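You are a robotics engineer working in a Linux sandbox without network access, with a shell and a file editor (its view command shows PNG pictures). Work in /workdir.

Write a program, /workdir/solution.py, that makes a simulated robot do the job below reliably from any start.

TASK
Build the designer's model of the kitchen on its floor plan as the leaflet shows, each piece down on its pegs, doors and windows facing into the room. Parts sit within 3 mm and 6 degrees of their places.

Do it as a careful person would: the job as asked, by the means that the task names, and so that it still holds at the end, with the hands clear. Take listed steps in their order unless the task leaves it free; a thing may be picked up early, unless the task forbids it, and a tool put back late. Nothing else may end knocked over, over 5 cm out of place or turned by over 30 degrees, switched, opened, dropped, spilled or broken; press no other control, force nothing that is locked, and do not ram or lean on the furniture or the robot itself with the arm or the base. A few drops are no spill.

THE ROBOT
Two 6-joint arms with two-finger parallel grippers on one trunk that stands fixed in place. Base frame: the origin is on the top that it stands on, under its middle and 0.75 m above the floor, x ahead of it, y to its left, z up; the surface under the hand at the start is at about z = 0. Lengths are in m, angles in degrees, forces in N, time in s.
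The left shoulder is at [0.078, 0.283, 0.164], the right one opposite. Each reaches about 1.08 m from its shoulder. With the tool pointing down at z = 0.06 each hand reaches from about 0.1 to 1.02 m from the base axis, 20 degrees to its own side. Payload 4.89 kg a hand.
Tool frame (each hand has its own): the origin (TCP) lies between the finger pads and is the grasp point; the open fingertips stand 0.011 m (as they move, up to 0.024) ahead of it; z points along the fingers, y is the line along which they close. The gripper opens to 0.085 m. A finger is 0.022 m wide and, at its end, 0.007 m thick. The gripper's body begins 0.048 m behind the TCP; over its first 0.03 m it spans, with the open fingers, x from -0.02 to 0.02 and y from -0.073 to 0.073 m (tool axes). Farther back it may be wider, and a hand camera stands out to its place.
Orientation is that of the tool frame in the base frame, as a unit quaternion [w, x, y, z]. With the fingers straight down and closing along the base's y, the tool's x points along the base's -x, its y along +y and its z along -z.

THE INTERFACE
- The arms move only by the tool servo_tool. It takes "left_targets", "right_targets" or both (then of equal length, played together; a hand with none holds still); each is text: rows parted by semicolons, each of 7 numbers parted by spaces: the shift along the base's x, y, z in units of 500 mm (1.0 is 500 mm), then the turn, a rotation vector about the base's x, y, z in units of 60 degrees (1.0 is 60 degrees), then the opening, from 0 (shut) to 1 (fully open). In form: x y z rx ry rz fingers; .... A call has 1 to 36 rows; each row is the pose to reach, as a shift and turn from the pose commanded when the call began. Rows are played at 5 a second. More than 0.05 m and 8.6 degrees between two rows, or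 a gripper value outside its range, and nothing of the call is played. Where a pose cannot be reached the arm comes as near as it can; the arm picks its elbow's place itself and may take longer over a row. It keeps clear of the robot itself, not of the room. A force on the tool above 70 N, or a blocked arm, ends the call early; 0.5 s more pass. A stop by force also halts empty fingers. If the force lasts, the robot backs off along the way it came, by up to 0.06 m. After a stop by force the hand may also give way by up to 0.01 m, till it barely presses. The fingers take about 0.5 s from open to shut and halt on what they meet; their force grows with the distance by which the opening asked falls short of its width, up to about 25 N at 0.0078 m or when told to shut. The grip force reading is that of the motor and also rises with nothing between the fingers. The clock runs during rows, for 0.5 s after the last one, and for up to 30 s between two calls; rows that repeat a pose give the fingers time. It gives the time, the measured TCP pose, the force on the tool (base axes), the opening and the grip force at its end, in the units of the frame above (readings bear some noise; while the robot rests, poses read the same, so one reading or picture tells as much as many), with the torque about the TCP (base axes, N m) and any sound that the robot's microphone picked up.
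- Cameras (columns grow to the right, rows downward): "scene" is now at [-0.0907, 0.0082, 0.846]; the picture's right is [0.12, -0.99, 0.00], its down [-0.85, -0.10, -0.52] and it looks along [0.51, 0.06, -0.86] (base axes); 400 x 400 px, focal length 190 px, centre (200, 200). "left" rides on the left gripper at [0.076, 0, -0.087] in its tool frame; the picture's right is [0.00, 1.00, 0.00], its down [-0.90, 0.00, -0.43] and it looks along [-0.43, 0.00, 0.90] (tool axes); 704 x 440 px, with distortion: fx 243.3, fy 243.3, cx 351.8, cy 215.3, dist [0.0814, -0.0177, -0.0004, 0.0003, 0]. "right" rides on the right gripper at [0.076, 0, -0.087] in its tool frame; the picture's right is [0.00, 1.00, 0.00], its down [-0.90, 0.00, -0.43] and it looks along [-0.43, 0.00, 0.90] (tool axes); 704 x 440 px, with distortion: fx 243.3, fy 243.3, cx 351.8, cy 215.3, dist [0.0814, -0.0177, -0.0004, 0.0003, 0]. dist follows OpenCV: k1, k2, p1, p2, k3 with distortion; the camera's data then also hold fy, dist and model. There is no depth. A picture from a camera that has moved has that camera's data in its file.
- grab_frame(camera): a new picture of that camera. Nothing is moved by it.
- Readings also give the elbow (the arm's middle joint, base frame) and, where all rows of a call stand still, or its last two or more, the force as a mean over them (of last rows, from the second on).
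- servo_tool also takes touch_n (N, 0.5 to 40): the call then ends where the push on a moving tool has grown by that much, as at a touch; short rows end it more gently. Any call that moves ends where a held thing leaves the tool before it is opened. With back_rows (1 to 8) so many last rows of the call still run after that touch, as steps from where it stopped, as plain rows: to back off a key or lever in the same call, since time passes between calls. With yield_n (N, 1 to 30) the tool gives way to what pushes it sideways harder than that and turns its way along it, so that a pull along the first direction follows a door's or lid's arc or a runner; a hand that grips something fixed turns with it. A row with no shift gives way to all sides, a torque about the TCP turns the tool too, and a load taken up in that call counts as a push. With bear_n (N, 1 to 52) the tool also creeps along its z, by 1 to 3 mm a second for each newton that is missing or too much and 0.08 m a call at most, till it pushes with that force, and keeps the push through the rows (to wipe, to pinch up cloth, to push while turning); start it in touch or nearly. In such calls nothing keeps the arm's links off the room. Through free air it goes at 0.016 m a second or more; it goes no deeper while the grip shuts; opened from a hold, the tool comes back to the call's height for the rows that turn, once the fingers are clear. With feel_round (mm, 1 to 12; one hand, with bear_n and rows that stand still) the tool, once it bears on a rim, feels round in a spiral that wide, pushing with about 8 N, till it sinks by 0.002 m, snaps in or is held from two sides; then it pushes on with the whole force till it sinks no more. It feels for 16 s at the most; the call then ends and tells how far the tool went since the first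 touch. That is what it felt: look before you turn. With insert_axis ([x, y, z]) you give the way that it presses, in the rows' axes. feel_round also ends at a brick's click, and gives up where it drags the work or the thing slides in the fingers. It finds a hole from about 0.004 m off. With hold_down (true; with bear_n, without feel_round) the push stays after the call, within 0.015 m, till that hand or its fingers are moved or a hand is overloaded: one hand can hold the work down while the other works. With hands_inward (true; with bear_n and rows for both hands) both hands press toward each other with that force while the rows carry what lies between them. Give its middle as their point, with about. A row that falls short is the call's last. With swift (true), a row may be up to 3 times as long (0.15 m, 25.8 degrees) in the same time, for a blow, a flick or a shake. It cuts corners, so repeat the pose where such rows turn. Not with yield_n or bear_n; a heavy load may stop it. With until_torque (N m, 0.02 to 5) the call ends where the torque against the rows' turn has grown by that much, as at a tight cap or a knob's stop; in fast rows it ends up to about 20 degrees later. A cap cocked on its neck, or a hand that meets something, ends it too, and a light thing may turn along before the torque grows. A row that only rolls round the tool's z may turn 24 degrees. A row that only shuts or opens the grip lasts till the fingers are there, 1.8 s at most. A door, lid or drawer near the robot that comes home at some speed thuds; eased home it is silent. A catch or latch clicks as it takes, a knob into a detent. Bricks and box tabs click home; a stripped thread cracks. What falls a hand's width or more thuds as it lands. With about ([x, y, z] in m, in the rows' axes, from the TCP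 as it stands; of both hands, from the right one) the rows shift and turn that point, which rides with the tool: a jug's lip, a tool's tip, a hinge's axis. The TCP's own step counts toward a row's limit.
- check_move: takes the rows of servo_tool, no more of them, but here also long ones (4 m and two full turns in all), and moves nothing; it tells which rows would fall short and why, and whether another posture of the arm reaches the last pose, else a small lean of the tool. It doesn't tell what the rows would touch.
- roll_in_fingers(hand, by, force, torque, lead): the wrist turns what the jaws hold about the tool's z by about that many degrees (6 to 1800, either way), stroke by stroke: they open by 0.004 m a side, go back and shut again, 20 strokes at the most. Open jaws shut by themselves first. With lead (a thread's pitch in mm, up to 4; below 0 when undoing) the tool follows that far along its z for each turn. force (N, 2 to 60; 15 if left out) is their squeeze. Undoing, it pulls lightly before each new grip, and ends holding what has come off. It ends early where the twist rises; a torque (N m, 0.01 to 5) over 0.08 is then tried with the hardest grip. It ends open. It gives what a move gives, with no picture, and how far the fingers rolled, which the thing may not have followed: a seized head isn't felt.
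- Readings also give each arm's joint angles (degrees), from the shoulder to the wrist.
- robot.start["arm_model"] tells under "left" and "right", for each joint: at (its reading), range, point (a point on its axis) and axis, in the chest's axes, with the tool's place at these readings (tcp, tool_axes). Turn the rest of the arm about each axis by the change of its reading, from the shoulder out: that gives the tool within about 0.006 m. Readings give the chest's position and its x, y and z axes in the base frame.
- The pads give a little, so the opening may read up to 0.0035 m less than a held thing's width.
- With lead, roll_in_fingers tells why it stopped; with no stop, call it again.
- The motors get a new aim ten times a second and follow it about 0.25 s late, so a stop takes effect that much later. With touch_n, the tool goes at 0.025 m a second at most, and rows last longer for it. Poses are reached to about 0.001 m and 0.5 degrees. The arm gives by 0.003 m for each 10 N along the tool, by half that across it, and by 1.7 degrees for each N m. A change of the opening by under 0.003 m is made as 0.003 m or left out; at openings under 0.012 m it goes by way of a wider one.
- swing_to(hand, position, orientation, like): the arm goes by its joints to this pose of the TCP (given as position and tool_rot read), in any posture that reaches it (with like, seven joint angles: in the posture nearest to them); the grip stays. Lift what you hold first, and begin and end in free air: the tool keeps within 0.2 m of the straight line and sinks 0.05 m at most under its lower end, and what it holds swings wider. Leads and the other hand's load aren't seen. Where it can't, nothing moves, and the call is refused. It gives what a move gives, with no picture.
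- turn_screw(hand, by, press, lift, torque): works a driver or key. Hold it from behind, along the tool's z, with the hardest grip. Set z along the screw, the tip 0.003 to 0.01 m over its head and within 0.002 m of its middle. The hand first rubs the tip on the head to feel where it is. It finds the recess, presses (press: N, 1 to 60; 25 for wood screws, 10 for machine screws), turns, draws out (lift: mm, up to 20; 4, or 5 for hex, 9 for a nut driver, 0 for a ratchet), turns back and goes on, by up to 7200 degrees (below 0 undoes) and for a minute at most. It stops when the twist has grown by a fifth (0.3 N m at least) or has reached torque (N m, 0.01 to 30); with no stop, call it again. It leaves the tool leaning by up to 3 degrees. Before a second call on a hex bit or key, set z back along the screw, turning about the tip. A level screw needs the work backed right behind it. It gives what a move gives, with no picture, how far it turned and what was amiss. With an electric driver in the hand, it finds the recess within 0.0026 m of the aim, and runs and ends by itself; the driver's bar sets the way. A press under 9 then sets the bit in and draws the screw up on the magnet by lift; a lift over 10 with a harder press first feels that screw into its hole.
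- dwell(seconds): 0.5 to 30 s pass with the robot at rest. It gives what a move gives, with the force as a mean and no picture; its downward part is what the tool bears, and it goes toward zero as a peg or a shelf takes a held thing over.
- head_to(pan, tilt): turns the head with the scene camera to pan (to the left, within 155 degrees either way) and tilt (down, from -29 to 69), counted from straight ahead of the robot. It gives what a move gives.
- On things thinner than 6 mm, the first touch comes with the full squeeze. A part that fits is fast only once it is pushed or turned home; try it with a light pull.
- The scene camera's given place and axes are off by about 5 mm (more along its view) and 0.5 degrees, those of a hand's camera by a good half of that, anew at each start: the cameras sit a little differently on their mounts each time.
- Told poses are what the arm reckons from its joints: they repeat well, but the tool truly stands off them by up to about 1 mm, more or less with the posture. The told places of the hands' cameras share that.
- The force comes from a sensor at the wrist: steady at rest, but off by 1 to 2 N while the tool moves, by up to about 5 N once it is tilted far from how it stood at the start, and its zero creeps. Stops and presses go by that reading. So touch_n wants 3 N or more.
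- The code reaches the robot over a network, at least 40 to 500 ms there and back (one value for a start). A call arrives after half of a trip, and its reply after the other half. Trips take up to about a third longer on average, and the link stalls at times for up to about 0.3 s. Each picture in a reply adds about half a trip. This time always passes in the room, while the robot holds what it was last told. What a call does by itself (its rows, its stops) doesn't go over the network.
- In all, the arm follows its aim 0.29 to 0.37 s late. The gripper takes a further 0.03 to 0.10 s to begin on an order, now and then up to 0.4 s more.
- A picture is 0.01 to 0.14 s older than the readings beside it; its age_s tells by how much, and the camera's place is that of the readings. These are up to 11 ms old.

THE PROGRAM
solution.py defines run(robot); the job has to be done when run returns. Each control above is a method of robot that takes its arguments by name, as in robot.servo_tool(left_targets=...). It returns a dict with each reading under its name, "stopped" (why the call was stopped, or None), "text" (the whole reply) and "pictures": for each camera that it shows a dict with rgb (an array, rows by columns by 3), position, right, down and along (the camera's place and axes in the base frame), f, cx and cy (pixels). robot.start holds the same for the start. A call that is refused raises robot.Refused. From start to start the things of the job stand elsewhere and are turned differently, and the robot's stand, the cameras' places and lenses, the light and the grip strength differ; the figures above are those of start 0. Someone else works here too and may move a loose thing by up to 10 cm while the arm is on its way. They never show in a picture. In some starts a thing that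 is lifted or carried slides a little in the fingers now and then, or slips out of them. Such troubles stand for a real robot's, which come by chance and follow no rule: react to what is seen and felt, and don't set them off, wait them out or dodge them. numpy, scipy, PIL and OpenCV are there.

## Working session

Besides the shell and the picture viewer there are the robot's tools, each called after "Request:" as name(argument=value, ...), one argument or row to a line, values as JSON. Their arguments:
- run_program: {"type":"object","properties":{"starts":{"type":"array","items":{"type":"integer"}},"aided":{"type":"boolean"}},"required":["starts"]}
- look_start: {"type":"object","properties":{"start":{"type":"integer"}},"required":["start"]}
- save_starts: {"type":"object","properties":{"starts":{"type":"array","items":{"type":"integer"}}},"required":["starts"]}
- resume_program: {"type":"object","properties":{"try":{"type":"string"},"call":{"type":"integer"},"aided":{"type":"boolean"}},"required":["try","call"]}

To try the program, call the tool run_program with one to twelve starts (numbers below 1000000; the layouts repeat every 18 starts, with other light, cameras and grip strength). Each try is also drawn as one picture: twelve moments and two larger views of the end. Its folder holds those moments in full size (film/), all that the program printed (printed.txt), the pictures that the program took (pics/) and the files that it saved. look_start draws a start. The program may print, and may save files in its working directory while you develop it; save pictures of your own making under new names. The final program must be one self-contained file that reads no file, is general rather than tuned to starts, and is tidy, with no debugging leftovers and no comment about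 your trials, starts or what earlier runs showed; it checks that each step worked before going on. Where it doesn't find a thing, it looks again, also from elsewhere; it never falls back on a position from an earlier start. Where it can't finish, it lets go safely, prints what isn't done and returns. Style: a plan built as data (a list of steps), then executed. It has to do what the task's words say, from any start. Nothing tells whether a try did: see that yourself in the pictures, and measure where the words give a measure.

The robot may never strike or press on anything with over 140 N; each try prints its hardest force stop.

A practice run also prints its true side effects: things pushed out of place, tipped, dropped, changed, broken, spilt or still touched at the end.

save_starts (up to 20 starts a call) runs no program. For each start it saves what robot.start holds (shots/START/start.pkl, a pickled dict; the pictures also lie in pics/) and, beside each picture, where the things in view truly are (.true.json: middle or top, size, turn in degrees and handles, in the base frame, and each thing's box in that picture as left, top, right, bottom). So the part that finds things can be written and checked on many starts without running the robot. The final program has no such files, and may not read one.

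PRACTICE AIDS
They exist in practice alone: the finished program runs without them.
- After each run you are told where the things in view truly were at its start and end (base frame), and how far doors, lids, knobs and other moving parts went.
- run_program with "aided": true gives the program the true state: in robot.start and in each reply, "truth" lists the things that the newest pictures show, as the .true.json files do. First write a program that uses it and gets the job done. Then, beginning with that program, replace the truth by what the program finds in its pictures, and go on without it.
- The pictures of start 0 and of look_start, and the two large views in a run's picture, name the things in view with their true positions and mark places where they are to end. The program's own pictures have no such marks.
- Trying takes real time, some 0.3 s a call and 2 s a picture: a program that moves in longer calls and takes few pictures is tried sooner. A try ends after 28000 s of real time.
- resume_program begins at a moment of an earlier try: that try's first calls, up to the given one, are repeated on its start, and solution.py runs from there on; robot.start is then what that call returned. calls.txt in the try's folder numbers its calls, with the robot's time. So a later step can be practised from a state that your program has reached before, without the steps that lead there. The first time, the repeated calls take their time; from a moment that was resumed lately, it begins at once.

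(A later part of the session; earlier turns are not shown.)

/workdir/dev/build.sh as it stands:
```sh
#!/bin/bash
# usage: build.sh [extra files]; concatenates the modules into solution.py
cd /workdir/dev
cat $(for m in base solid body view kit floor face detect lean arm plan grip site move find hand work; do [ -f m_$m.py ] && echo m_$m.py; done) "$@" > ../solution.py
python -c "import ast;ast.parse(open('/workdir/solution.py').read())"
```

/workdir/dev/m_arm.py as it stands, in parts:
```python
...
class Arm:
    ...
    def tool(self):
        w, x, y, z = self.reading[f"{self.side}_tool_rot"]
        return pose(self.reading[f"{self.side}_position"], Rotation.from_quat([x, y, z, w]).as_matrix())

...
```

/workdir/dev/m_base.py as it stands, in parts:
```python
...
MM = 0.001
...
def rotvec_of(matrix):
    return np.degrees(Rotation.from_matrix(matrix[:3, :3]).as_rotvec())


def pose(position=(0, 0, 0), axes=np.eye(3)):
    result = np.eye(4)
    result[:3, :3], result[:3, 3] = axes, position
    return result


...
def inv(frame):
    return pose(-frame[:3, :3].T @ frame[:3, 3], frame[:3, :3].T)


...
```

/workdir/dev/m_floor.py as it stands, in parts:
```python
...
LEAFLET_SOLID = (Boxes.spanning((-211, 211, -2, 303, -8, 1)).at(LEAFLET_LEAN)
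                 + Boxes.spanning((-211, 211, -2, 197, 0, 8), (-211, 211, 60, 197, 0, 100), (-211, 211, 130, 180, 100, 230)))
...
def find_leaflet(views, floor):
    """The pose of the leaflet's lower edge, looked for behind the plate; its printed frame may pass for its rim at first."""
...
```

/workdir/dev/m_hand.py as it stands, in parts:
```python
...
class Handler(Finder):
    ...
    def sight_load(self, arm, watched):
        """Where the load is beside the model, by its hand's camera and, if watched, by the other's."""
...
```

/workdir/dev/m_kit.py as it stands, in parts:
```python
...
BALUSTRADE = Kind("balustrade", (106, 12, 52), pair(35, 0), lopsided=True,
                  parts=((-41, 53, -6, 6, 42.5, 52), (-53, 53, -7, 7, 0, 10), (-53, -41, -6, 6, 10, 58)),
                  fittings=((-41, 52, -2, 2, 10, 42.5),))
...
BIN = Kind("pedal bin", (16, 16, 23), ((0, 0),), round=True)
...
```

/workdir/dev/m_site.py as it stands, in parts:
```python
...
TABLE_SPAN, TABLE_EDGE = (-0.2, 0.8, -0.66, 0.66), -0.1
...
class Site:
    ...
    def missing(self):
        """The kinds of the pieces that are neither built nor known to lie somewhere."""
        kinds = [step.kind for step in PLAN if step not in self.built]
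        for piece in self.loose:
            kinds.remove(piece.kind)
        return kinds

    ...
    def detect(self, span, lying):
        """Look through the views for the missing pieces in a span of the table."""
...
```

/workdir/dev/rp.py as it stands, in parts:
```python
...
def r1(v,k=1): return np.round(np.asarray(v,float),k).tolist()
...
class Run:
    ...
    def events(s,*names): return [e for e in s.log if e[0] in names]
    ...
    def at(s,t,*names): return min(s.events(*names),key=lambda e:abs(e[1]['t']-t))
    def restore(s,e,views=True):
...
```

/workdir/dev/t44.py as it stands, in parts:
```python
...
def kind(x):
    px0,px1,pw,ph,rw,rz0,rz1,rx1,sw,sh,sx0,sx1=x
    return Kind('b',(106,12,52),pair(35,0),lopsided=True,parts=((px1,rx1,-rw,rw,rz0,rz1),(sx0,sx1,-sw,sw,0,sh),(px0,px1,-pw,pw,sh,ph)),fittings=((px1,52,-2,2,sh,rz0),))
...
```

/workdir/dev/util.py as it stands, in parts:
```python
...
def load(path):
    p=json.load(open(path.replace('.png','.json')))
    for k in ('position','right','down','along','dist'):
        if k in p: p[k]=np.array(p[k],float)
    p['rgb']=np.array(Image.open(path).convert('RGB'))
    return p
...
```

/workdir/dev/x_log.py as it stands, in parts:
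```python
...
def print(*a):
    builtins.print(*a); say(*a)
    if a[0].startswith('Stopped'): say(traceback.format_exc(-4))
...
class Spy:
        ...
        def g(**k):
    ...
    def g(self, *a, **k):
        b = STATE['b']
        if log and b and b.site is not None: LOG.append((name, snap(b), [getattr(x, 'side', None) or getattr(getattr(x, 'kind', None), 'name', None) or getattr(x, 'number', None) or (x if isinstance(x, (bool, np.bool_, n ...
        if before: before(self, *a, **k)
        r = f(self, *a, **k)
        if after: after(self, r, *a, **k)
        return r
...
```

```bash
cd /workdir/dev; cat m_view.py m_solid.py m_lean.py rp.py
```

```text
# ----------------------------------------------------------------------------
# Pictures, and fitting the edges of a known shape to them
# ----------------------------------------------------------------------------

def nudged(frame, values):
    """A pose moved along and turned about its own axes: three shifts, three turns."""
    return frame @ pose(values[:3], turn(values[3:6]))


class View:
    """A picture with its camera's pose, and what of it the robot itself covers."""

    def __init__(self, picture, mount=np.zeros(6), covers=()):
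        self.rgb = picture["rgb"].astype(np.float32)
        self.focal = np.array([picture["f"], picture.get("fy", picture["f"])])
        self.centre = np.array([picture["cx"], picture["cy"]])
        self.lens = np.asarray(picture.get("dist", np.zeros(5)), float)
        axes = np.column_stack([picture["right"], picture["down"], picture["along"]])
        self.told = pose(picture["position"], Rotation.from_matrix(axes).as_matrix())
        self.camera = nudged(self.told, mount)
        self.free = self.uncovered(covers)

    @property
    def eye(self):
        return self.camera[:3, 3]

    def uncovered(self, covers, coarse=4):
        rows, columns = self.rgb.shape[:2]
        grid = np.mgrid[:rows:coarse, :columns:coarse][::-1].transpose(1, 2, 0) + (coarse - 1) / 2
        matrix = np.array([[self.focal[0], 0, self.centre[0]], [0, self.focal[1], self.centre[1]], Z])
        flat = cv2.undistortPoints(grid.reshape(-1, 1, 2), matrix, self.lens).reshape(-1, 2)
        far = apply(self.camera, unit(np.column_stack([flat, np.ones(len(flat))])))
        covered = np.zeros(len(far), bool)
        for solid in covers:
            covered |= solid.hide(self.eye, far)
        covered = ndimage.binary_dilation(covered.reshape(grid.shape[:2]))
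        free = ~np.kron(covered, np.ones((coarse, coarse), bool))[:rows, :columns]
        free[:3] = free[-3:] = free[:, :3] = free[:, -3:] = False
        return free

    def pixels(self, points):
        """Where points of the camera's own frame show; off the picture if they don't."""
        depth = points[..., 2]
        x, y = (points[..., i] / np.maximum(depth, 1e-6) for i in (0, 1))
        square = x * x + y * y
        shown = (depth > 0.01) & (square < 3.0)
        square = np.minimum(square, 3.0)
        k1, k2, p1, p2, k3 = self.lens
        bulge = 1 + square * (k1 + square * (k2 + square * k3))
        bent = np.stack([x * bulge + 2 * p1 * x * y + p2 * (square + 2 * x * x),
                         y * bulge + 2 * p2 * x * y + p1 * (square + 2 * y * y)], axis=-1)
        return np.where(shown[..., None], bent * self.focal + self.centre, -50.0)

    def project(self, points):
        return self.pixels(apply(inv(self.camera), points))

    def shows(self, pixels):
        rows, columns = self.free.shape
        return self.free[np.clip(pixels[..., 1] + 0.5, 0, rows - 1).astype(int),
                         np.clip(pixels[..., 0] + 0.5, 0, columns - 1).astype(int)]

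    def colours(self, pixels, how=cv2.INTER_CUBIC):
        maps = pixels.reshape(-1, pixels.shape[-2], 2).astype(np.float32)
        found = cv2.remap(self.rgb, maps, None, how, borderMode=cv2.BORDER_REPLICATE)
        return found.reshape(*pixels.shape[:-1], 3)

    def find_edges(self, pixels, normals, radius, rising):
        """Along each normal: the offset of the best edge within the radius, its strength and its log contrast."""
        steps = np.arange(-radius - 3, radius + 3.01, 0.5)
        lines = pixels[:, None] + steps[:, None] * normals[:, None]
        sideways = (normals[:, ::-1] * [1, -1])[:, None]
        profile = sum(self.colours(lines + shift * sideways) for shift in (-1, 0, 1)) / 3
        slope = 2 * ndimage.gaussian_filter1d(profile, 1.3, axis=1, order=1)
        strength = np.where(rising[:, None], np.maximum(slope @ [0.2, 0.3, 0.5], 0), np.sqrt((slope ** 2).mean(2)))
        before, here, after = strength[:, 5:-7], strength[:, 6:-6], strength[:, 7:-5]
        offsets = steps[6:-6]
        peak = (here >= before) & (here > after)
        merit = peak * np.sqrt(here) * np.exp(-(offsets / radius) ** 2)
        best = np.arange(len(pixels)), merit.argmax(1)
        bend = np.minimum(before[best] - 2 * here[best] + after[best], -1e-6)
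        fine = 0.25 * (before[best] - after[best]) / bend
        level = np.log(np.maximum(profile.mean(2), 3))
        contrast = np.clip(level[best[0], best[1] + 11] - level[best[0], best[1] + 1], -1.3, 1.3)
        return offsets[best[1]] + np.clip(fine, -0.25, 0.25), here[best] * peak[best], contrast


# Sorts of edges: a body's; the rim of a bright, flat area; an inked line round such an area.  The last
# two run counter-clockwise.  In a blurred picture an inked line shows some pixels to its bright side,
# and any other edge some to its dark side for each unit of log contrast.
BODY, RIM, INK = range(3)
FAINT_EDGE, BLUR_SHIFTS, BLUR_DOUBTS = 2.0, np.array([0.6, 0.3]), (0.3, 0.15)


@dataclass
class Outline:
    """Sample points on a shape's edges, with each edge's direction and sort, and the shape's solid."""
    points: np.ndarray
    ways: np.ndarray
    sorts: np.ndarray
    bulges: np.ndarray       # on a round side its normal, for it shows as an edge only to a grazing look
    solid: Boxes = field(default_factory=Boxes)

    @classmethod
    def of(cls, edges, step, sort):
        points, ways = [], []
        for start, end in np.asarray(edges, float):
            length = np.linalg.norm(end - start)
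            inset = min(1.5 * MM, 0.3 * length) * unit(end - start)
            samples = spaced(start + inset, end - inset, min(step, max(length / 6, 2 * MM)))
            points += list(samples)
            ways += [unit(end - start)] * len(samples)
        return cls(np.reshape(points, (-1, 3)), np.reshape(ways, (-1, 3)), np.full(len(points), sort),
                   np.zeros((len(points), 3)))

    @classmethod
    def of_blocks(cls, blocks, solid):
        """The outer edges of blocks that may adjoin each other."""
        edges = [(corners[i], corners[i | bit]) for corners in blocks.corners()
                 for bit in (4, 2, 1) for i in range(8) if not i & bit]
        whole = cls.of(edges, 3 * MM, BODY)
        first, second = np.roll(whole.ways, 1, axis=1), np.roll(whole.ways, 2, axis=1)
        filled = sum((solid.distances(whole.points + 0.6 * MM * (a * first + b * second)) == 0).any(0)
                     for a in (-1, 1) for b in (-1, 1))
        return cls(*(column[filled == 1] for column in whole.columns), solid)

    @classmethod
    def of_drum(cls, radius, height):
        """The two rims and the side of an upright cylinder."""
        spokes = np.array([turn(angle * Z) @ X for angle in range(0, 360, 12)])
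        core = Boxes([height / 2 * Z] * 6, [turn(angle * Z) for angle in range(0, 90, 15)],
                     [(0.7 * radius, 0.7 * radius, height / 2)] * 6)
        rim = cls(radius * spokes, np.cross(Z, spokes), np.full(len(spokes), BODY), 0 * spokes)
        side = replace(rim, ways=0 * spokes + Z, bulges=spokes)
        return sum((side.at(pose(part * height * Z)) for part in np.linspace(0.1, 0.9, 7)),
                   replace(rim, solid=core) + rim.at(pose(height * Z)))

    @property
    def columns(self):
        return self.points, self.ways, self.sorts, self.bulges

    def __add__(self, other):
        return Outline(*map(np.concatenate, zip(self.columns, other.columns)), self.solid + other.solid)

    def at(self, frame):
        axes = frame[:3, :3].T
        return Outline(apply(frame, self.points), self.ways @ axes, self.sorts, self.bulges @ axes, self.solid.at(frame))

    def seen(self, view, frame, others):
        """The samples that a view shows of the shape at a pose."""
        points = apply(frame, self.points)
        across = unit(np.cross(self.points - apply(inv(frame), view.eye), self.ways))
        grazed = np.linalg.norm(np.cross(across, self.bulges), axis=1) < np.sin(np.radians(6))
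        index = np.flatnonzero(view.shows(view.project(points)) & grazed)
        blockers = self.solid.grown(-0.15 * MM).at(frame) + others
        return index[~blockers.hide(view.eye, points[index])]

    def crowded(self, view, frame, index):
        """Which of some samples lie on inner edges, too near the shape's border to show apart from it."""
        eye = apply(inv(frame), view.eye)
        rays = unit(self.points[index] - eye)
        pixel = unit(np.cross(rays, self.ways[index])) / view.focal[0]
        near, far = (self.solid.hide(eye, eye + rays + count * pixel) & self.solid.hide(eye, eye + rays - count * pixel)
                     for count in (0.05, 3.5))
        return near & ~far


@dataclass
class Match:
    """What one view says about an outline: for each sample, where the edge was found."""
    view: View
    index: np.ndarray
    normals: np.ndarray
    found: np.ndarray
    strength: np.ndarray
    blur: np.ndarray         # how each of the two blur shifts bears on each sample
    misses: np.ndarray = None

    @property
    def hits(self):
        return (self.strength > FAINT_EDGE) & (np.abs(self.misses) < 1.0)


def match_edges(outline, view, frame, others, radius, shift):
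    index = outline.seen(view, frame, others)
    points = apply(frame, outline.points[index])
    pixels = view.project(points)
    tangents = view.project(points + MM * outline.ways[index] @ frame[:3, :3].T) - pixels
    scale = MM * view.focal[0] / np.linalg.norm(points - view.eye, axis=1)
    keep = np.linalg.norm(tangents, axis=1) > 0.3 * scale
    if (outline.sorts == BODY).all():
        keep &= ~outline.crowded(view, frame, index)
    index, pixels, normals = index[keep], pixels[keep] + shift, unit(tangents[keep])[:, ::-1] * [1, -1]
    if len(index) < 3:
        return None
    offsets, strength, contrast = view.find_edges(pixels, normals, radius, outline.sorts[index] != BODY)
    inked = outline.sorts[index] == INK
    return Match(view, index, normals, pixels + offsets[:, None] * normals, strength,
                 np.column_stack([inked, -contrast * ~inked]))


def fit_outline(outline, views, frame_for, doubts, radii, others=Boxes(), slack=1e-3):
    """Adjust values, which start at zero, till the outline lies on the pictures' edges.

    frame_for(values, view) is the shape's pose as that view sees it; doubts tell how far each value may
    well be off, and slack how many pixels each picture may be; radii are the search widths, in pixels,
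    of the successive rounds.  Returns the values and the last round's matches.
    """
    count, steps = len(doubts), np.diag(doubts) * 1e-3
    doubts = np.r_[doubts, BLUR_DOUBTS, np.full(2 * len(views), slack)]
    values, matches = np.zeros(len(doubts)), []

    def misses_at(trial):
        return np.concatenate([((m.view.project(apply(frame_for(trial, m.view), outline.points[m.index])) - m.found)
                                * m.normals).sum(1) + m.blur @ BLUR_SHIFTS for m in matches])

    for radius in radii:
        matches = [match_edges(outline, view, frame_for(values[:count], view), others, radius, shift)
                   for view, shift in zip(views, values[count + 2:].reshape(-1, 2))]
        matches = [m for m in matches if m]
        if not matches:
            break
        misses = misses_at(values[:count])
        plain = np.vstack([np.hstack([m.blur] + [m.normals * (view is m.view) for view in views]) for m in matches])
        slopes = np.column_stack([(misses_at(values[:count] + step) - misses) / step.sum() for step in steps] + [plain])
        misses += plain @ values[count:]
        trust = np.clip((np.concatenate([m.strength for m in matches]) - FAINT_EDGE) / 6, 0, 1)
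        change = np.zeros(len(doubts))
        for softness in np.array([0.5, 0.3, 0.2, 0.15, 0.15]) * radius + 0.15:
            weights = trust / (1 + ((misses + slopes @ change) / softness) ** 2) ** 2
            stiffness = slopes.T @ (weights[:, None] * slopes) + np.diag(doubts ** -2)
            change = -np.linalg.solve(stiffness, slopes.T @ (weights * misses) + values / doubts ** 2)
        values = values + change
        ends = np.cumsum([len(m.index) for m in matches])[:-1]
        for m, part in zip(matches, np.split(misses + slopes @ change, ends)):
            m.misses = part
    return values[:count], matches


def share_hit(matches):
    """The share of the expected edge points that were found in place."""
    return np.concatenate([m.hits for m in matches]).mean() if matches else 0.0


@dataclass
class Fit:
    """A fitted pose, and how the pictures bear it out."""
    pose: np.ndarray
    index: np.ndarray        # the outline's samples that should show,
    hits: np.ndarray         # whether each was found in place,
    axes: np.ndarray         # and along which of the shape's axes its edge runs

    @property
    def count(self):
        return len(self.hits)

    @property
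    def share(self):
        return self.hits.sum() / max(self.count, 1)

    @property
    def even_share(self):
        """The share, with the short edges counting about as much as the long ones."""
        weights = 1 / (np.bincount(self.axes)[self.axes] + 10)
        return weights @ self.hits / max(weights.sum(), 1e-6)

    @property
    def merit(self):
        """The even share, taken with doubt where few points show."""
        return self.even_share * self.count / (self.count + 12)

    @property
    def odds(self):
        """How much the points speak for this pose rather than for chance, as a logarithm."""
        return np.where(self.hits, 0.7, -1.7).sum()


def fit_pose(outline, views, guess, doubts, radii, others=Boxes(), about=(0, 0, 0), slack=1e-3):
    """Fit a shape's whole pose; the doubts are along and about its own axes, at a point of it."""
    def frame_for(values, _=None):
        return nudged(guess @ pose(about), values) @ pose(np.negative(about))

    values, matches = fit_outline(outline, views, frame_for, doubts, radii, others, slack)
    index = np.array([k for m in matches for k in m.index], int)
    return Fit(frame_for(values), index, np.array([hit for m in matches for hit in m.hits], bool),
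               np.abs(outline.ways[index]).argmax(1))


def slid(frame, values):
    """A pose shifted on the table and turned about the vertical."""
    return pose(frame[:3, 3] + [values[0], values[1], 0], turn(values[2] * Z) @ frame[:3, :3])


CELL = 2 * MM


def grid_over(x0, x1, y0, y1):
    """Points of a level plane: x runs with the columns and y with the rows."""
    return np.dstack(np.meshgrid(np.arange(x0, x1, CELL), np.arange(y0, y1, CELL))).astype(np.float32)


def edge_field(views, height, grid):
    """Edges at a height on which the views agree, as complex numbers at twice their normal's angle."""
    points = np.dstack([grid, np.full(grid.shape[:2], height, np.float32)])
    total, weight = np.zeros(grid.shape[:2], np.complex64), np.full(grid.shape[:2], 0.5, np.float32)
    for view in views:
        coarse = view.project(points[::4, ::4]).astype(np.float32)
        near = (np.linalg.norm(points[::4, ::4] - view.eye, axis=2) < 0.55) & view.shows(coarse)
        if not near.any():
            continue
        part = tuple(slice(4 * span.start, 4 * span.stop) for span in ndimage.find_objects(near.astype(int))[0])
        pixels = view.project(points[part])
        level = cv2.GaussianBlur(np.log(view.colours(pixels, cv2.INTER_LINEAR) + 12), (0, 0), 0.6)
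        slope = cv2.Sobel(level, -1, 1, 0, scale=1 / 8) + 1j * cv2.Sobel(level, -1, 0, 1, scale=1 / 8)
        square = (slope ** 2).sum(2) / 3
        shown = cv2.erode(view.shows(pixels).astype(np.uint8), np.ones((5, 5)))
        total[part] += shown * square / (cv2.dilate(np.abs(square), np.ones((3, 3))) + 0.04 ** 2)
        weight[part] += shown
    return total / weight


class Turned:
    """An edge field laid anew along a yaw, for scoring rectangles that are turned that way."""

    def __init__(self, edges, grid, yaw):
        rows, columns = edges.shape
        self.yaw, axes = yaw, turn(yaw * Z)[:2, :2]
        corners = np.array([(0, 0), (columns, 0), (0, rows), (columns, rows)]) @ axes
        first, size = corners.min(0), np.ptp(corners, axis=0).astype(int) + 1
        self.frame = flat_pose(*(grid[0, 0] + CELL * axes @ first), 0, yaw)
        across = (edges * np.exp(-2j * np.radians(yaw))).real.astype(np.float32)
        self.across = cv2.warpAffine(across, np.column_stack([axes, axes @ first]), tuple(size),
                                     flags=cv2.INTER_LINEAR | cv2.WARP_INVERSE_MAP)

    def sides(self, x0, x1, y0, y1):
        """For each cell as the origin: how well each side of a rectangle, in mm, lies on an edge."""
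        x0, x1, y0, y1 = np.multiply((x0, x1, y0, y1), MM / CELL)
        along_y = cv2.blur(self.across, (1, int(y1 - y0 - 1) | 1))
        along_x = cv2.blur(-self.across, (int(x1 - x0 - 1) | 1, 1))
        x, y = (x0 + x1) / 2, (y0 + y1) / 2
        return [cv2.warpAffine(image, np.array([(1, 0, -dx), (0, 1, -dy)]), image.shape[::-1])
                for image, dx, dy in ((along_y, x0, y), (along_y, x1, y), (along_x, x, y0), (along_x, x, y1))]

    def place(self, row, column):
        return self.frame @ pose((column * CELL, row * CELL, 0))


CORNERS = np.array(list(itertools.product((-1, 1), repeat=3)))


class Boxes:
    """A set of turned boxes: their middles, axes and half sizes."""

    def __init__(self, middles=(), axes=(), halves=()):
        self.middles = np.reshape(middles, (-1, 3))
        self.axes = np.reshape(axes, (-1, 3, 3))
        self.halves = np.reshape(halves, (-1, 3))

    @classmethod
    def spanning(cls, *spans):
        """Boxes from (x0, x1, y0, y1, z0, z1), given in mm."""
        ends = np.reshape(spans, (-1, 3, 2)) * MM
        return cls(ends.mean(2), [np.eye(3)] * len(ends), np.ptp(ends, axis=2) / 2)

    def __len__(self):
        return len(self.middles)

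    def __add__(self, other):
        return Boxes(*(np.concatenate([getattr(self, name), getattr(other, name)])
                       for name in ("middles", "axes", "halves")))

    def __getitem__(self, index):
        return Boxes(self.middles[index], self.axes[index], self.halves[index])

    def at(self, frame):
        return Boxes(apply(frame, self.middles), frame[:3, :3] @ self.axes, self.halves)

    def grown(self, margin):
        return Boxes(self.middles, self.axes, self.halves + margin)

    def widened(self, margin):
        """The boxes grown sideways only."""
        return Boxes(self.middles, self.axes, self.halves + margin * np.sqrt(np.maximum(1 - self.axes[:, 2] ** 2, 0)))

    def corners(self):
        return self.middles[:, None] + (CORNERS * self.halves[:, None]) @ self.axes.transpose(0, 2, 1)

    def distances(self, points):
        """Distance of each point from each box, as boxes by points."""
        local = (np.reshape(points, (1, -1, 3)) - self.middles[:, None]) @ self.axes
        return np.linalg.norm(np.maximum(np.abs(local) - self.halves[:, None], 0), axis=2)

    def hide(self, eye, points):
        """Which of the points lie behind or inside a box, as seen from the eye."""
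        origin = (eye - self.middles)[:, None] @ self.axes
        ways = (points - eye) @ self.axes + 1e-12
        near = (-np.sign(ways) * self.halves[:, None] - origin) / ways
        far = (np.sign(ways) * self.halves[:, None] - origin) / ways
        enter, leave = near.max(2), far.min(2)
        return ((enter < leave) & (enter < 1) & (leave > 0)).any(0)

    def gap(self, other, enough=0.05):
        """The least gap to the other boxes, below zero where they overlap."""
        if not len(self) or not len(other):
            return enough
        reach = np.linalg.norm(self.halves, axis=1)
        theirs, mine = np.nonzero(other.distances(self.middles) - reach < enough)
        if not len(mine):
            return enough
        first, second = self.axes[mine].transpose(0, 2, 1), other.axes[theirs].transpose(0, 2, 1)
        crossed = unit(np.cross(first[:, :, None], second[:, None]).reshape(-1, 9, 3))
        ways = np.concatenate([first, second, crossed], axis=1)
        apart = np.abs(ways @ (other.middles[theirs] - self.middles[mine])[:, :, None])
        apart -= np.abs(ways @ self.axes[mine]) @ self.halves[mine][:, :, None]
        apart -= np.abs(ways @ other.axes[theirs]) @ other.halves[theirs][:, :, None]
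        apart[np.linalg.norm(ways, axis=2) < 0.5] = -np.inf
        return min(enough, apart.max(axis=1).min())


@dataclass
class Balls:
    """A set of balls, which stands for the round links of an arm."""
    middles: np.ndarray
    radii: np.ndarray

    def __add__(self, other):
        return Balls(np.vstack([self.middles, other.middles]), np.r_[self.radii, other.radii])

    def gap(self, other):
        if isinstance(other, Boxes):
            return (other.distances(self.middles) - self.radii).min(initial=1.0)
        apart = np.linalg.norm(self.middles[:, None] - other.middles, axis=2)
        return (apart - self.radii[:, None] - other.radii).min()

    def hide(self, eye, points):
        """Which of the points lie behind the links, whose joints show slimmer than the room that they take."""
        ways, offsets = unit(points - eye), self.middles - eye
        along = ways @ offsets.T
        aside = (offsets ** 2).sum(1) - along ** 2
        before = along < np.linalg.norm(points - eye, axis=1)[:, None]
        return ((aside < (0.6 * self.radii + 0.019) ** 2) & (along > 0) & before).any(1)


# ----------------------------------------------------------------------------
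# Finding a piece that leans any way at all, by trying very many poses
# ----------------------------------------------------------------------------

SLANTS, SLANT_COST = 36, 1.3
EDGES = np.array([(i, i | bit) for bit in (4, 2, 1) for i in range(8) if not i & bit])
ON_EDGES = np.array([(1 - part) * np.eye(8)[i] + part * np.eye(8)[k] for i, k in EDGES for part in (0.15, 0.5, 0.85)], np.float32)
BATCHES, BATCH, OFFSPRING = 16, 20000, 16
# For each round of the search: the blur in pixels, and how many poses are kept.
ROUNDS = ((12, 1200), (10, 900), (8, 600), (7, 400), (6, 300), (5, 200), (4, 200), (3.5, 200), (3, 200))


def slant_of(ways):
    return np.rint(np.arctan2(ways[..., 1], ways[..., 0]) * (SLANTS / np.pi)).astype(int) % SLANTS


def cells_at(places, shape):
    """The rows and columns of an array's cells that are nearest to some places."""
    return tuple(np.clip(places[..., 1 - axis] + 0.5, 0, shape[axis] - 1).astype(int) for axis in (0, 1))


def line_distances(view, known):
    """For each slant, how far each pixel is from a straight edge that runs about that way and isn't a known outline's."""
    unknown, drawn = np.ones(view.free.shape, np.uint8), np.ones((SLANTS, *view.free.shape), np.uint8)
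    unknown[cells_at(view.project(known.points[known.seen(view, pose(), Boxes())]), unknown.shape)] = 0
    unknown = cv2.distanceTransform(unknown, cv2.DIST_L2, 3) > 3
    for channel in view.rgb[..., 0], view.rgb[..., 2]:
        lines = cv2.createLineSegmentDetector(quant=1.0).detect(channel.astype(np.uint8))[0]
        for start, end in np.reshape([] if lines is None else lines, (-1, 2, 2)):
            cells = cells_at(spaced(start, end, 1), unknown.shape)
            if len(cells[0]) > 9 and unknown[cells].mean() > 0.3:
                drawn[slant_of(end - start)][cells] = 0
    distances = np.array([cv2.distanceTransform(image, cv2.DIST_L2, 3) for image in drawn])
    return functools.reduce(np.minimum, (np.hypot(np.roll(distances, k, 0), SLANT_COST * k) for k in range(-4, 5)))


def rate_boxes(boxes, views, distances, blur):
    """How much of each box's edges the views show within a blur."""
    corners, hits, count = boxes.corners(), 0, 20
    for view, distance in zip(views, distances):
        pixels = view.project(corners).astype(np.float32)
        eye = ((view.eye - boxes.middles)[:, None] @ boxes.axes)[:, 0]
        sides = np.sign(eye) * (np.abs(eye) > boxes.halves)
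        facing = (sides[:, None] * CORNERS[EDGES].mean(1) > 0).any(2).repeat(3, axis=1)
        slants = slant_of(pixels[:, EDGES[:, 1]] - pixels[:, EDGES[:, 0]]).repeat(3, axis=1)
        rows, columns = cells_at(ON_EDGES @ pixels, view.free.shape)
        shown = facing & view.free[rows, columns]
        hits += (shown * np.maximum(1 - distance[slants, rows, columns] / blur, 0)).sum(1)
        count += shown.sum(1)
    return hits / count


def leaning_guesses(kind, views, grid, things, known, count=6):
    """Where a piece of a kind may be, resting in any way on the table and on things."""
    chance, distances = np.random.default_rng(len(views)), [line_distances(view, known) for view in views]
    spots, levels, best = np.dstack([grid, 0 * grid[..., 0]]).reshape(-1, 3), np.zeros(grid.shape[:2]), Boxes()
    for level in np.arange(0.004, 0.2, 0.008):
        levels.flat[things.distances(spots + level * Z).min(0) < 2 * MM] = level
    for _ in range(BATCHES):
        boxes = Boxes(chance.choice(spots, BATCH), Rotation.random(BATCH, chance).as_matrix(), [kind.half] * BATCH)
        points = ON_EDGES @ boxes.corners()
        boxes.middles[:, 2] = (levels[cells_at((points - spots[0]) / CELL, levels.shape)] - points[..., 2]).max(1)
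        best += boxes[np.argsort(-rate_boxes(boxes, views, distances, ROUNDS[0][0]))[:100]]
    spread = np.r_[[0.3 * MM] * 3, 0.018 / np.sqrt(kind.half @ kind.half - kind.half ** 2)]
    for blur, kept in ROUNDS:
        boxes = best[np.arange(len(best)).repeat(OFFSPRING)]
        changes = chance.normal(0, blur * spread, (len(boxes), 6))
        changes[::OFFSPRING] = 0
        boxes = Boxes(boxes.middles + changes[:, :3], boxes.axes @ turn(changes[:, 3:]), boxes.halves)
        rates = rate_boxes(boxes, views, distances, blur).reshape(-1, OFFSPRING)
        best = boxes[(OFFSPRING * np.arange(len(rates)) + rates.argmax(1))[np.argsort(-rates.max(1))[:kept]]]
    return [place @ pose(-kind.middle) for place in distinct(map(pose, best.middles, best.axes), 5 * MM, count)]
from dv import *
import util
KD={st.kind.name:st.kind for st in PLAN}
def r1(v,k=1): return np.round(np.asarray(v,float),k).tolist()
FIXED=pickle.load(open('/workdir/dev/mounts.pkl','rb'))
class Run:
    def __init__(s,name):
        s.dir=glob.glob(f'/workdir/runs/{name}')[0]; s.log=pickle.load(open(s.dir+'/log.pkl','rb'))
        s.files=sorted([f for f in glob.glob(s.dir+'/pics/*.png') if not os.path.basename(f).startswith('000')],key=lambda f:int(os.path.basename(f).split('_')[0]))
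        s.pics=[e for e in s.log if e[0]=='pic']; s.start=pickle.load(open('/workdir/shots/0/start.pkl','rb')); s.next=0
    class Refused(Exception): pass
    def grab_frame(s,camera):
        f=s.files[s.next]; assert camera in f,(f,camera); s.next+=1; return dict(pictures={camera:util.load(f)})
    def events(s,*names): return [e for e in s.log if e[0] in names]
    def view(s,i,mounts=None):
        _,cam,truth,arms=s.pics[i]; b=Builder(s); keep=s.next; s.next=i
        for a in b.arms: a.reading,a.mount=arms[a.side]; a.mount=s.mounts()[a.side] if mounts is None else mounts[a.side]
        v=[a for a in b.arms if a.side==cam][0].look(); v.number=i; v.side=cam; v.tool=tool_of(arms[cam][0],cam); s.next=keep
        return v
    def mounts(s): return FIXED.get(os.path.basename(s.dir)) or {k:v[1] for k,v in s.pics[-1][3].items()}
    def truth(s,i): return s.pics[i][2]
    def at(s,t,*names): return min(s.events(*names),key=lambda e:abs(e[1]['t']-t))
    def restore(s,e,views=True):
        d=e[1]; b=Builder(s); s.next=d['pic']; site=b.site=Site(d['floor'],np.eye(4),[s.view(i) for i in d['views']] if views else [])
        site.leaflet=Boxes(**d['leaflet']); site.bare_racks=Boxes(**d['racks']); site.built=tuple(PLAN[i] for i in d['built'])
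        def mk(p): return Piece(**{k:(KD[v] if k=='kind' else v) for k,v in p.items() if k in Piece.__dataclass_fields__})
        site.loose=[mk(p) for p in d['loose']]; site.lost=[mk(p) for p in d['lost']]
        for a in b.arms:
            x=d['arms'][a.side]; a.reading,a.aim,a.mount,a.opening=x['reading'],x['aim'],x['mount'],x['opening']
            if x['load']:
                l=x['load']; a.load=Load(Piece(KD[l['name']],np.eye(4)),Transfer(a,Grip(**{'shallow':0,**l['grip']}),np.eye(4),l['goal'],0,l['release'],None),l['hold'])
        b.by={a.side:a for a in b.arms}; b.step=d['step'] is not None and PLAN[d['step']]
        return b
def overlay(v,items,centre,half=90,sc=4,g=1.0):
    c=np.clip(v.project(centre[None])[0].astype(int),half,np.array(v.rgb.shape[1::-1])-half); x0,y0=c-half
    im=cv2.resize(gam(v.rgb[y0:y0+2*half,x0:x0+2*half].clip(0,255),g),None,fx=sc,fy=sc,interpolation=cv2.INTER_CUBIC)
    for pts,col in items:
        for p in v.project(pts):
            q=np.round((p-[x0,y0]+0.5)*sc-0.5).astype(int)
            if 0<=q[0]<im.shape[1] and 0<=q[1]<im.shape[0]: im[q[1]:q[1]+2,q[0]:q[0]+2]=col
    return im
def seen_pts(outline,v,frame,others): return apply(frame,outline.points[outline.seen(v,frame,others)])
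```

```bash
cd /workdir; export OMP_NUM_THREADS=1 OPENBLAS_NUM_THREADS=1
cat > dev/y1.py <<'EOF'
from rp import *
import time
for name in sys.argv[1:]:
    R=Run(name); e=R.events('detect')[0]; b=R.restore(e); s=b.site; t=time.time()
    s.leaflet=LEAFLET_SOLID.at(find_leaflet(s.views,s.floor)); s.detect(TABLE_SPAN,False)
    print(name,round(time.time()-t),'missing',[k.name for k in s.missing()],[(p.kind.name[:5],int(p.share*100),r1(p.middle,3)) for p in s.loose if not p.sure or p.kind in (BIN,BALUSTRADE)],[(p.kind.name[:5],int(p.share*100),r1(p.middle,3)) for p in s.doubtful if p.kind is BIN][:3],flush=True)
EOF
cat > dev/y2.py <<'EOF'
from rp import *
import time
for name,kinds in (('037_start108',('pedal bin',)),('037_start119',('pedal bin','microwave')),('037_start111',('pantry',))):
    R=Run(name); n=0
    for e in R.events('sight_load'):
        side,w=e[2]; l=e[1]['arms'][side]['load']
        if l['name'] not in kinds or n>11: continue
        n+=1; b=R.restore(e,False); a=b.by[side]; g=a.load.transfer.grip; a.load.hold=inv(g.tool); t=time.time()
        try:
            seen=b.sight_load(a,w); sl=pose(-g.contact)@g.tool@a.load.hold@pose(g.contact); print(name,round(e[1]['t']),l['name'],r1(sl[:3,3]/MM),r1(rotvec_of(sl)),a.load.faced,round(time.time()-t,1),flush=True)
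        except Trouble as x: print(name,round(e[1]['t']),x)
EOF
(timeout 170 python dev/y1.py 037_start120 037_start108 037_start109 037_start111 > /tmp/y1.txt 2>&1 &) ; timeout 150 python dev/y2.py 2>&1 | cut -c1-200; cat /tmp/y1.txt; 
cat runs/03[5-7]_*/trace.txt | grep sight | grep -oE '[01]\.[0-9]{2}/[01]\.[0-9]{2}/[0-9]+ at' | awk -F'[/ ]' '$2<0.6{print $0}' | tr '\n' ' '
```

```text
037_start108 1549 pedal bin [0.2, -0.2, 0.3] [0.4, -0.0, 0.0] True 0.8
037_start108 1552 pedal bin [-0.0, -0.2, 0.3] [-0.0, -0.0, -0.0] True 1.8
037_start108 1566 pedal bin [-0.1, -0.3, 0.5] [0.2, -0.0, -0.0] True 0.7
037_start108 1576 pedal bin [0.0, 0.0, -0.0] [-0.0, -0.0, 0.0] True 1.2
037_start108 1579 pedal bin [-0.0, -0.2, 0.3] [0.1, -0.0, -0.0] True 0.7
037_start108 1585 pedal bin [-0.0, -0.0, 0.1] [0.0, -0.0, -0.0] True 0.7
037_start108 1594 pedal bin [0.1, -0.0, -0.0] [0.2, -0.0, 0.0] True 1.0
037_start108 1604 pedal bin [0.0, 0.5, -0.9] [0.1, -0.0, 0.0] True 1.2
037_start119 2199 pedal bin [0.4, 0.0, 0.6] [0.0, 0.6, -0.0] True 0.7
037_start119 2203 pedal bin [0.3, 0.0, 0.6] [-0.0, 0.2, 0.0] True 0.6
037_start119 2210 pedal bin [0.4, 0.1, 0.6] [0.0, 0.4, 0.0] True 0.7
037_start119 2217 pedal bin [0.3, -0.0, 0.6] [0.0, 0.3, -0.0] True 0.6
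037_start119 2224 pedal bin [0.4, -0.0, 0.6] [0.0, 0.5, -0.0] True 0.6
037_start119 2230 pedal bin [0.3, 0.1, 0.5] [0.0, 0.6, 0.0] True 0.9
037_start119 2235 pedal bin [0.3, -0.0, 0.4] [0.0, 0.4, -0.0] True 0.7
037_start119 2244 pedal bin [0.5, 0.0, 0.7] [-0.0, 0.4, 0.0] True 0.7
037_start119 2301 microwave [0.2, -0.0, -1.0] [-0.0, 0.1, -0.0] True 1.0
037_start119 2305 microwave [0.8, 0.0, -0.8] [-0.0, -0.3, -0.0] True 1.5
037_start119 2313 microwave [7.5, -0.0, 5.6] [-0.0, 2.6, -0.0] False 1.5
037_start119 2326 microwave [-1.1, 0.0, -3.4] [0.0, 9.7, 0.0] True 1.4
037_start111 749 pantry [1.2, -0.4, -7.9] [-0.1, -0.1, -0.0] False 1.7
037_start111 755 pantry [0.6, -0.6, -7.8] [-0.1, -0.3, -0.1] True 1.7
037_start111 764 pantry [1.0, -0.0, -7.8] [-0.1, -0.2, -0.0] True 1.6
037_start111 773 pantry [0.8, 0.1, -8.0] [0.0, -0.3, -0.0] True 1.9
037_start111 897 pantry [0.6, -0.2, 0.4] [0.1, 0.3, 0.0] False 0.9
037_start111 906 pantry [0.5, 0.1, 0.3] [0.1, -0.2, -0.2] True 1.7
037_start111 910 pantry [0.5, -0.5, 0.2] [0.0, -0.5, 0.0] True 1.6
037_start111 996 pantry [0.5, 0.1, -0.6] [0.0, -0.0, -0.0] False 0.8
037_start111 1004 pantry [-0.6, 0.3, 0.1] [0.0, -0.4, -0.2] False 1.7
037_start111 1009 pantry [0.4, -0.2, -0.8] [0.1, -0.2, 0.1] False 0.8
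037_start111 1019 pantry [-0.1, -0.0, -0.7] [0.0, -0.4, 0.0] False 1.7
0.57/0.58/14 at 0.59/0.59/44 at 0.56/0.53/88 at 
```

```bash
cd /workdir; awk '$1>=2185 && $1<=2345' runs/037_start119/trace.txt | cut -c1-190; cat /tmp/y1.txt; cat dev/w2.py
```

```text
 2199   sight* 0.90 0.94 1.00/1.00/18 at [0.1,-0.1,24.9][-0.1,-0.1,0.0] slid [0.4,0.0,0.6][0.0,0.6,-0.0] sd0.9 true None
 2203   sight* 0.86 0.97 1.00/1.00/19 at [0.5,-0.2,7.8][-0.0,-0.1,0.0] slid [0.3,0.1,0.7][-0.0,0.5,0.0] sd1.0 true None
 2208   push False [-0.5,1.0,1.9] 1.0 [-3.3,0.5,5.6] 2.0
 2210   sight* 0.85 0.98 1.00/1.00/18 at [0.2,0.1,9.0][-0.3,-0.2,0.0] slid [0.2,0.0,0.8][0.0,0.7,-0.0] sd0.9 true None
 2216   push False [-1.8,-0.5,3.0] 1.6 [-2.0,-0.7,4.0] 2.4
 2217   sight* 0.86 0.97 1.00/1.00/17 at [0.2,-0.4,8.6][-0.3,-0.2,0.0] slid [-0.0,-0.0,0.8][0.0,0.7,-0.0] sd1.0 true None
 2223   push False [-1.1,0.7,2.7] 1.5 [-2.2,0.0,4.4] 2.2
 2224   sight* 0.86 0.97 0.94/0.94/17 at [0.8,0.4,9.5][0.1,-0.3,-0.1] slid [-0.0,0.1,0.9][0.0,0.9,0.0] sd1.0 true None
 2228   push False [-0.7,-1.2,4.8] 2.2
 2230   sight* 0.85 0.96 0.89/0.90/19 at [-1.3,-0.2,8.8][0.1,0.2,-0.1] slid [-0.1,0.2,0.8][0.0,1.1,0.0] sd0.9 true None
 2234   push False [-0.4,-0.5,4.7] 2.2
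 2235   sight* 0.85 0.97 1.00/1.00/19 at [0.8,1.0,8.7][-0.1,-0.3,-0.1] slid [-0.2,0.2,0.7][0.0,1.1,0.0] sd0.9 true None
 2244   push True [0.0,0.4,0.1] 0.1 [-0.4,0.7,-0.1] 0.3 [-0.2,0.3,0.2] 0.4 [-1.0,0.0,4.7] 2.1
 2244   sight* 0.83 0.96 0.94/0.94/17 at [-0.2,-1.3,1.0][-0.1,0.1,-0.1] slid [-0.0,0.0,1.0][0.0,1.2,-0.0] sd1.0 true None
 2248   stands pedal bin True 0.94/0.94/34 [-0.5,0.1,0.1][-0.1,0.2,-0.0] looks 0 true None
 2248 PICK microwave left [0.25,-0.42,0.01] w28 o44 contact [2.0,0.0,9.0] lean 0 merit 0.93
 2271   over 0.73 true-est None
 2301   sight* 0.84 0.95 1.00/1.00/26 at [0.8,0.6,22.4][0.4,0.4,-0.2] slid [0.2,-0.0,-1.0][-0.0,0.1,-0.0] sd0.7 true None
 2305   sight* 0.78 0.95 0.78/0.78/23 SLID 0.91/0.91/23 at [4.0,0.0,11.8][-0.2,4.6,-0.2] slid [4.6,-0.0,2.8][-0.0,4.8,-0.0] sd1.1 true None
 2312   push False [-2.2,2.1,13.6] 5.3
 2313   sight* 0.82 0.95 0.65/0.65/23 SLID 0.96/0.97/26 at [-5.5,-0.4,4.7][0.0,6.7,0.4] slid [-0.2,-0.0,-2.3][-0.0,11.4,-0.0] sd0.7 true None
 2326   push True [0.1,0.0,-0.4] -0.6 [0.0,0.2,-0.1] -0.4 [0.1,0.2,-0.2] -0.4 [-0.2,3.4,6.1] 2.2
 2326   sight* 0.82 0.88 0.96/0.93/28 at [-0.6,0.3,1.0][0.0,0.2,0.2] slid [-0.6,0.0,-2.4][0.0,11.2,0.0] sd0.7 true None
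 2330   stands microwave True 0.72/0.73/46 [-0.2,0.0,-0.2][0.0,-0.0,0.0] looks 0 true None
 2330 PICK hutch wall left [0.3,0.42,0.08] w12 o28 contact [103.0,0.0,125.0] lean 0 merit -1.06
"""w2.py RUN t0 t1 step_index [half] : crops round the step's place in the pictures between t0 and t1, with and without outline"""
from rp import *
R=Run(sys.argv[1]); t0,t1=map(float,sys.argv[2:4]); st=PLAN[int(sys.argv[4])]; half=int(sys.argv[5]) if len(sys.argv)>5 else 45
ev=[e for e in R.log if e[0]!='pic']
p0=min(ev,key=lambda e:abs(e[1]['t']-t0))[1]['pic']; e1=min(ev,key=lambda e:abs(e[1]['t']-t1)); p1=e1[1]['pic']
b=R.restore(e1,False); ims=[]
for i in range(p0,p1):
    v=R.view(i)
    try: b.site.register(v,Boxes(),False)
    except Trouble: pass
    P=b.site.floor@st.pose
    im=overlay(v,[(apply(P,st.kind.outline.points[::3]),(255,0,0))],apply(P,st.kind.middle),half,int(180/half)); cv2.putText(im,str(i),(5,20),0,0.7,(255,255,0),2); ims.append(im)
sheet(ims,'/workdir/o.png',4,1.0); print(p0,p1)
```

```bash
cd /workdir; sleep 45; cat /tmp/y1.txt; pgrep -f y1.py
```

```text
10439
10443
```

```bash
cd /workdir; ps aux --sort=-%cpu | head -5 | cut -c1-160; which py-spy; sleep 20; cat /tmp/y1.txt; head -8 runs/037_start119/trace.txt | cut -c1-200; cat dev/m_floor.py
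```

```text
USER       PID %CPU %MEM    VSZ   RSS TTY      STAT START   TIME COMMAND
root      9093  0.8  0.0      0     0 ?        R    21:10   1:15 [kdamond.0]
root         1  0.5  0.3  66508 14024 ?        S<Ll 05:30   5:25 /process_api --firecracker-init --addr 0.0.0.0:2024 --max-ws-buffer-size 32768 --block-local-co
   24 calibrate 0.99 [0.1,0.7,-4.7] [-0.1,0.02,-0.05]
   24 calibrate 0.99 [0.1,0.7,-4.7] [-0.1,0.02,-0.05]
   69 calibrate 0.99 [-0.0,0.8,-4.6] [-0.09,0.07,-0.17]
   88 calibrate 0.99 [-1.9,-1.8,2.3] [0.01,-0.24,0.01]
   88 calibrate 0.99 [-1.9,-1.8,2.3] [0.01,-0.24,0.01]
  138 calibrate 0.99 [-1.9,-1.7,2.3] [0.02,-0.27,0.09]
  138 survey [0.263,-0.07] -92.6 missing ['crown molding'] []
  178 face drawer chest True looks 1


# ----------------------------------------------------------------------------
# The floor plan and the leaflet
# ----------------------------------------------------------------------------

def rectangle(x0, x1, y0, y1, z):
    """The edges of a level rectangle, given in mm, counter-clockwise."""
    corners = np.array([(x0, y0, z), (x1, y0, z), (x1, y1, z), (x0, y1, z)]) * MM
    return list(zip(corners, np.roll(corners, -1, axis=0)))


def plate_outline(footprints):
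    """The floor plan's sheet, whose drawing is shrunk with it to lie just inside the plate's edges."""
    shrink = 1 - SHEET_INSET / np.abs(PLATE_SPAN)
    inked = [edge for span in footprints for edge in rectangle(*span * shrink, PLATE_TOP)]
    return Outline.of(rectangle(*PLATE_SPAN * shrink, PLATE_TOP), 4 * MM, RIM) + Outline.of(inked, 4 * MM, INK)


FOOTPRINTS = [step.footprint for step in PLAN if step.at[2] == PLATE_TOP]
LARGE_FOOTPRINTS = [(x0, x1, y0, y1) for x0, x1, y0, y1 in FOOTPRINTS if min(x1 - x0, y1 - y0) > 18 and max(x1 - x0, y1 - y0) > 40]
PLATE_ROUGH, PLATE_FINE = plate_outline(LARGE_FOOTPRINTS), plate_outline(FOOTPRINTS)
LEAFLET_LEAN = pose((0, 0, 6.5 * MM), turn(60 * X))
LEAFLET_OUTLINE = Outline.of(rectangle(-210, 210, 0, 300, 0), 8 * MM, RIM)
LEAFLET_SOLID = (Boxes.spanning((-211, 211, -2, 303, -8, 1)).at(LEAFLET_LEAN)
                 + Boxes.spanning((-211, 211, -2, 197, 0, 8), (-211, 211, 60, 197, 0, 100), (-211, 211, 130, 180, 100, 230)))


def spot_plate(views, yaws, rises):
    """The plate's rough pose, at one of some yaws and heights: where its rim and its large footprints show best."""
    grid, best = grid_over(-0.05, 0.75, -0.42, 0.42), (-np.inf, None)
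    for rise in rises:
        edges = edge_field(views, PLATE_TOP * MM + rise, grid)
        for yaw in yaws:
            laid = Turned(edges, grid, yaw)
            scores = sum(sum(laid.sides(*span)) for span in [PLATE_SPAN, *LARGE_FOOTPRINTS])
            if scores.max() > best[0]:
                best = scores.max(), shifted(laid.place(*np.unravel_index(scores.argmax(), scores.shape)), rise * Z)
    return best[1]


Calibration = collections.namedtuple("Calibration", "share floor mount")


def calibrate(views, floor, mount, first_radii):
    """The plate's pose and one camera's error on its mount, from views at several yaws and first guesses."""
    doubts = [10 * MM, 10 * MM, 3] + [4 * MM] * 3 + [0.5] * 3
    for outline, radii in (PLATE_ROUGH, first_radii), (PLATE_FINE, (2, 1.5, 1.5)):
        def as_seen(values, view):
            return view.camera @ inv(nudged(view.told, mount + values[3:])) @ slid(floor, values)

        values, matches = fit_outline(outline, views, as_seen, doubts, radii)
        floor, mount = slid(floor, values), mount + values[3:]
    return Calibration(share_hit(matches), floor, mount)


def find_plate(views):
    """Calibrate from scratch; where each view by itself shows the plate gives a first guess at the camera's error."""
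    rough = spot_plate(views, range(0, 360, 2), [0])
    seen = [spot_plate([view], yaw_of(rough) + np.arange(-3, 4), np.arange(-16, 17, 4) * MM) for view in views]
    slopes = np.vstack([np.column_stack([X, Y, -view.told[:3, :3]]) for view in views])
    x, y, *shift = np.linalg.lstsq(slopes, np.concatenate([frame[:3, 3] for frame in seen]), rcond=None)[0]
    starts = (rough, np.zeros(6)), (pose((x, y, 0), seen[0][:3, :3]), np.r_[shift, 0, 0, 0])
    return max((calibrate(views, *start, (10, 8, 5, 3)) for start in starts), key=lambda found: found.share)


def find_leaflet(views, floor):
    """The pose of the leaflet's lower edge, looked for behind the plate; its printed frame may pass for its rim at first."""
    def best_of(guesses, radii):
        found = []
        for guess in guesses:
            values, matches = fit_outline(LEAFLET_OUTLINE, views, lambda v, _: slid(guess, v) @ LEAFLET_LEAN,
                                          [0.03, 0.03, 6], radii)
            found.append((share_hit(matches), slid(guess, values)))
        return max(found, key=lambda item: item[0])[1]

    rough = best_of([floor @ pose((x, y, 0)) for x in (-0.04, -0.013, 0.013, 0.04) for y in (0.15, 0.175, 0.2)],
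                    (20, 12, 8, 5, 3))
    return best_of([rough @ pose(x * X) for x in (-0.011, 0, 0.011)], (3, 2))
which: no py-spy in (/usr/local/sbin:/usr/local/bin:/usr/sbin:/usr/bin:/sbin:/bin)
```

```bash
cd /workdir; export OMP_NUM_THREADS=1 OPENBLAS_NUM_THREADS=1; cat > dev/y3.py <<'EOF'
from rp import *
import cProfile,pstats,signal
R=Run('037_start108'); e=R.events('detect')[0]; b=R.restore(e); s=b.site; print(len(s.views),e[1]['t'])
def stop(*a): raise KeyboardInterrupt
signal.signal(signal.SIGALRM,stop); signal.alarm(100)
pr=cProfile.Profile(); pr.enable()
try: s.detect(TABLE_SPAN,False)
except KeyboardInterrupt: print('cut')
pr.disable(); pstats.Stats(pr).sort_stats('cumtime').print_stats(22)
print('missing',[k.name for k in s.missing()],[(p.kind.name[:5],int(p.share*100),r1(p.middle,3)) for p in s.loose if not p.sure or p.kind in (BIN,BALUSTRADE)])
EOF
python dev/y3.py 2>&1 | cut -c1-150; cat /tmp/y1.txt
```

```text
20 134.7
cut
         5995370 function calls (5991661 primitive calls) in 99.972 seconds

   Ordered by: cumulative time
   List reduced from 341 to 22 due to restriction <22>

   ncalls  tottime  percall  cumtime  percall filename:lineno(function)
        1    0.000    0.000   99.999   99.999 sol:1783(detect)
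       19    0.005    0.000   67.741    3.565 sol:1746(candidates)
       19    0.021    0.001   67.507    3.553 sol:1049(guesses)
       18    2.334    0.130   66.436    3.691 sol:1030(spot_tops)
        1    0.009    0.009   32.243   32.243 sol:1103(choose_pieces)
      280    0.027    0.000   31.984    0.114 sol:1090(fit_loose)
      280    0.054    0.000   30.077    0.107 sol:561(fit_pose)
      280    0.926    0.003   29.953    0.107 sol:485(fit_outline)
     1305    1.201    0.001   27.480    0.021 sol:618(sides)
     6525   26.670    0.004   26.670    0.004 {warpAffine}
     4456    0.892    0.000   21.700    0.005 sol:467(match_edges)
       19    2.530    0.133   13.671    0.720 sol:585(edge_field)
     1305    3.082    0.002   11.765    0.009 sol:608(__init__)
    51207    0.204    0.000   11.631    0.000 sol:338(project)
     4424    1.653    0.000    8.741    0.002 sol:351(find_edges)
    51207    6.243    0.000    8.347    0.000 sol:325(pixels)
     6712    3.947    0.001    7.653    0.001 {built-in method builtins.sum}
     4456    0.476    0.000    6.982    0.002 sol:432(seen)
     5544    0.683    0.000    5.790    0.001 sol:496(misses_at)
    22343    2.561    0.000    5.317    0.000 sol:119(hide)
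   165665    5.284    0.000    5.284    0.000 {method 'reduce' of 'numpy.ufunc' objects}
     2610    5.219    0.002    5.219    0.002 {blur}


missing ['drawer chest', 'fridge', 'beadboard niche', 'fridge cupboard', 'pantry', 'china cupboard', 'pantry', 'crown molding', 'knee wall', 'island b
037_start120 132 missing [] [('balus', 86, [0.519, -0.23, 0.026]), ('pedal', 82, [0.264, -0.224, 0.011])] [('pedal', 55, [0.324, -0.174, 0.011])]
```

```bash
cd /workdir; pkill -f y1.py; dev/build.sh x_log.py; mkdir -p dev/old/v038; cp dev/m_*.py dev/x_log.py dev/old/v038/; python -m pyflakes solution.py 2>/dev/null | head; grep -n "reverse()\|covariance" solution.py
```

```text
(no output)
```

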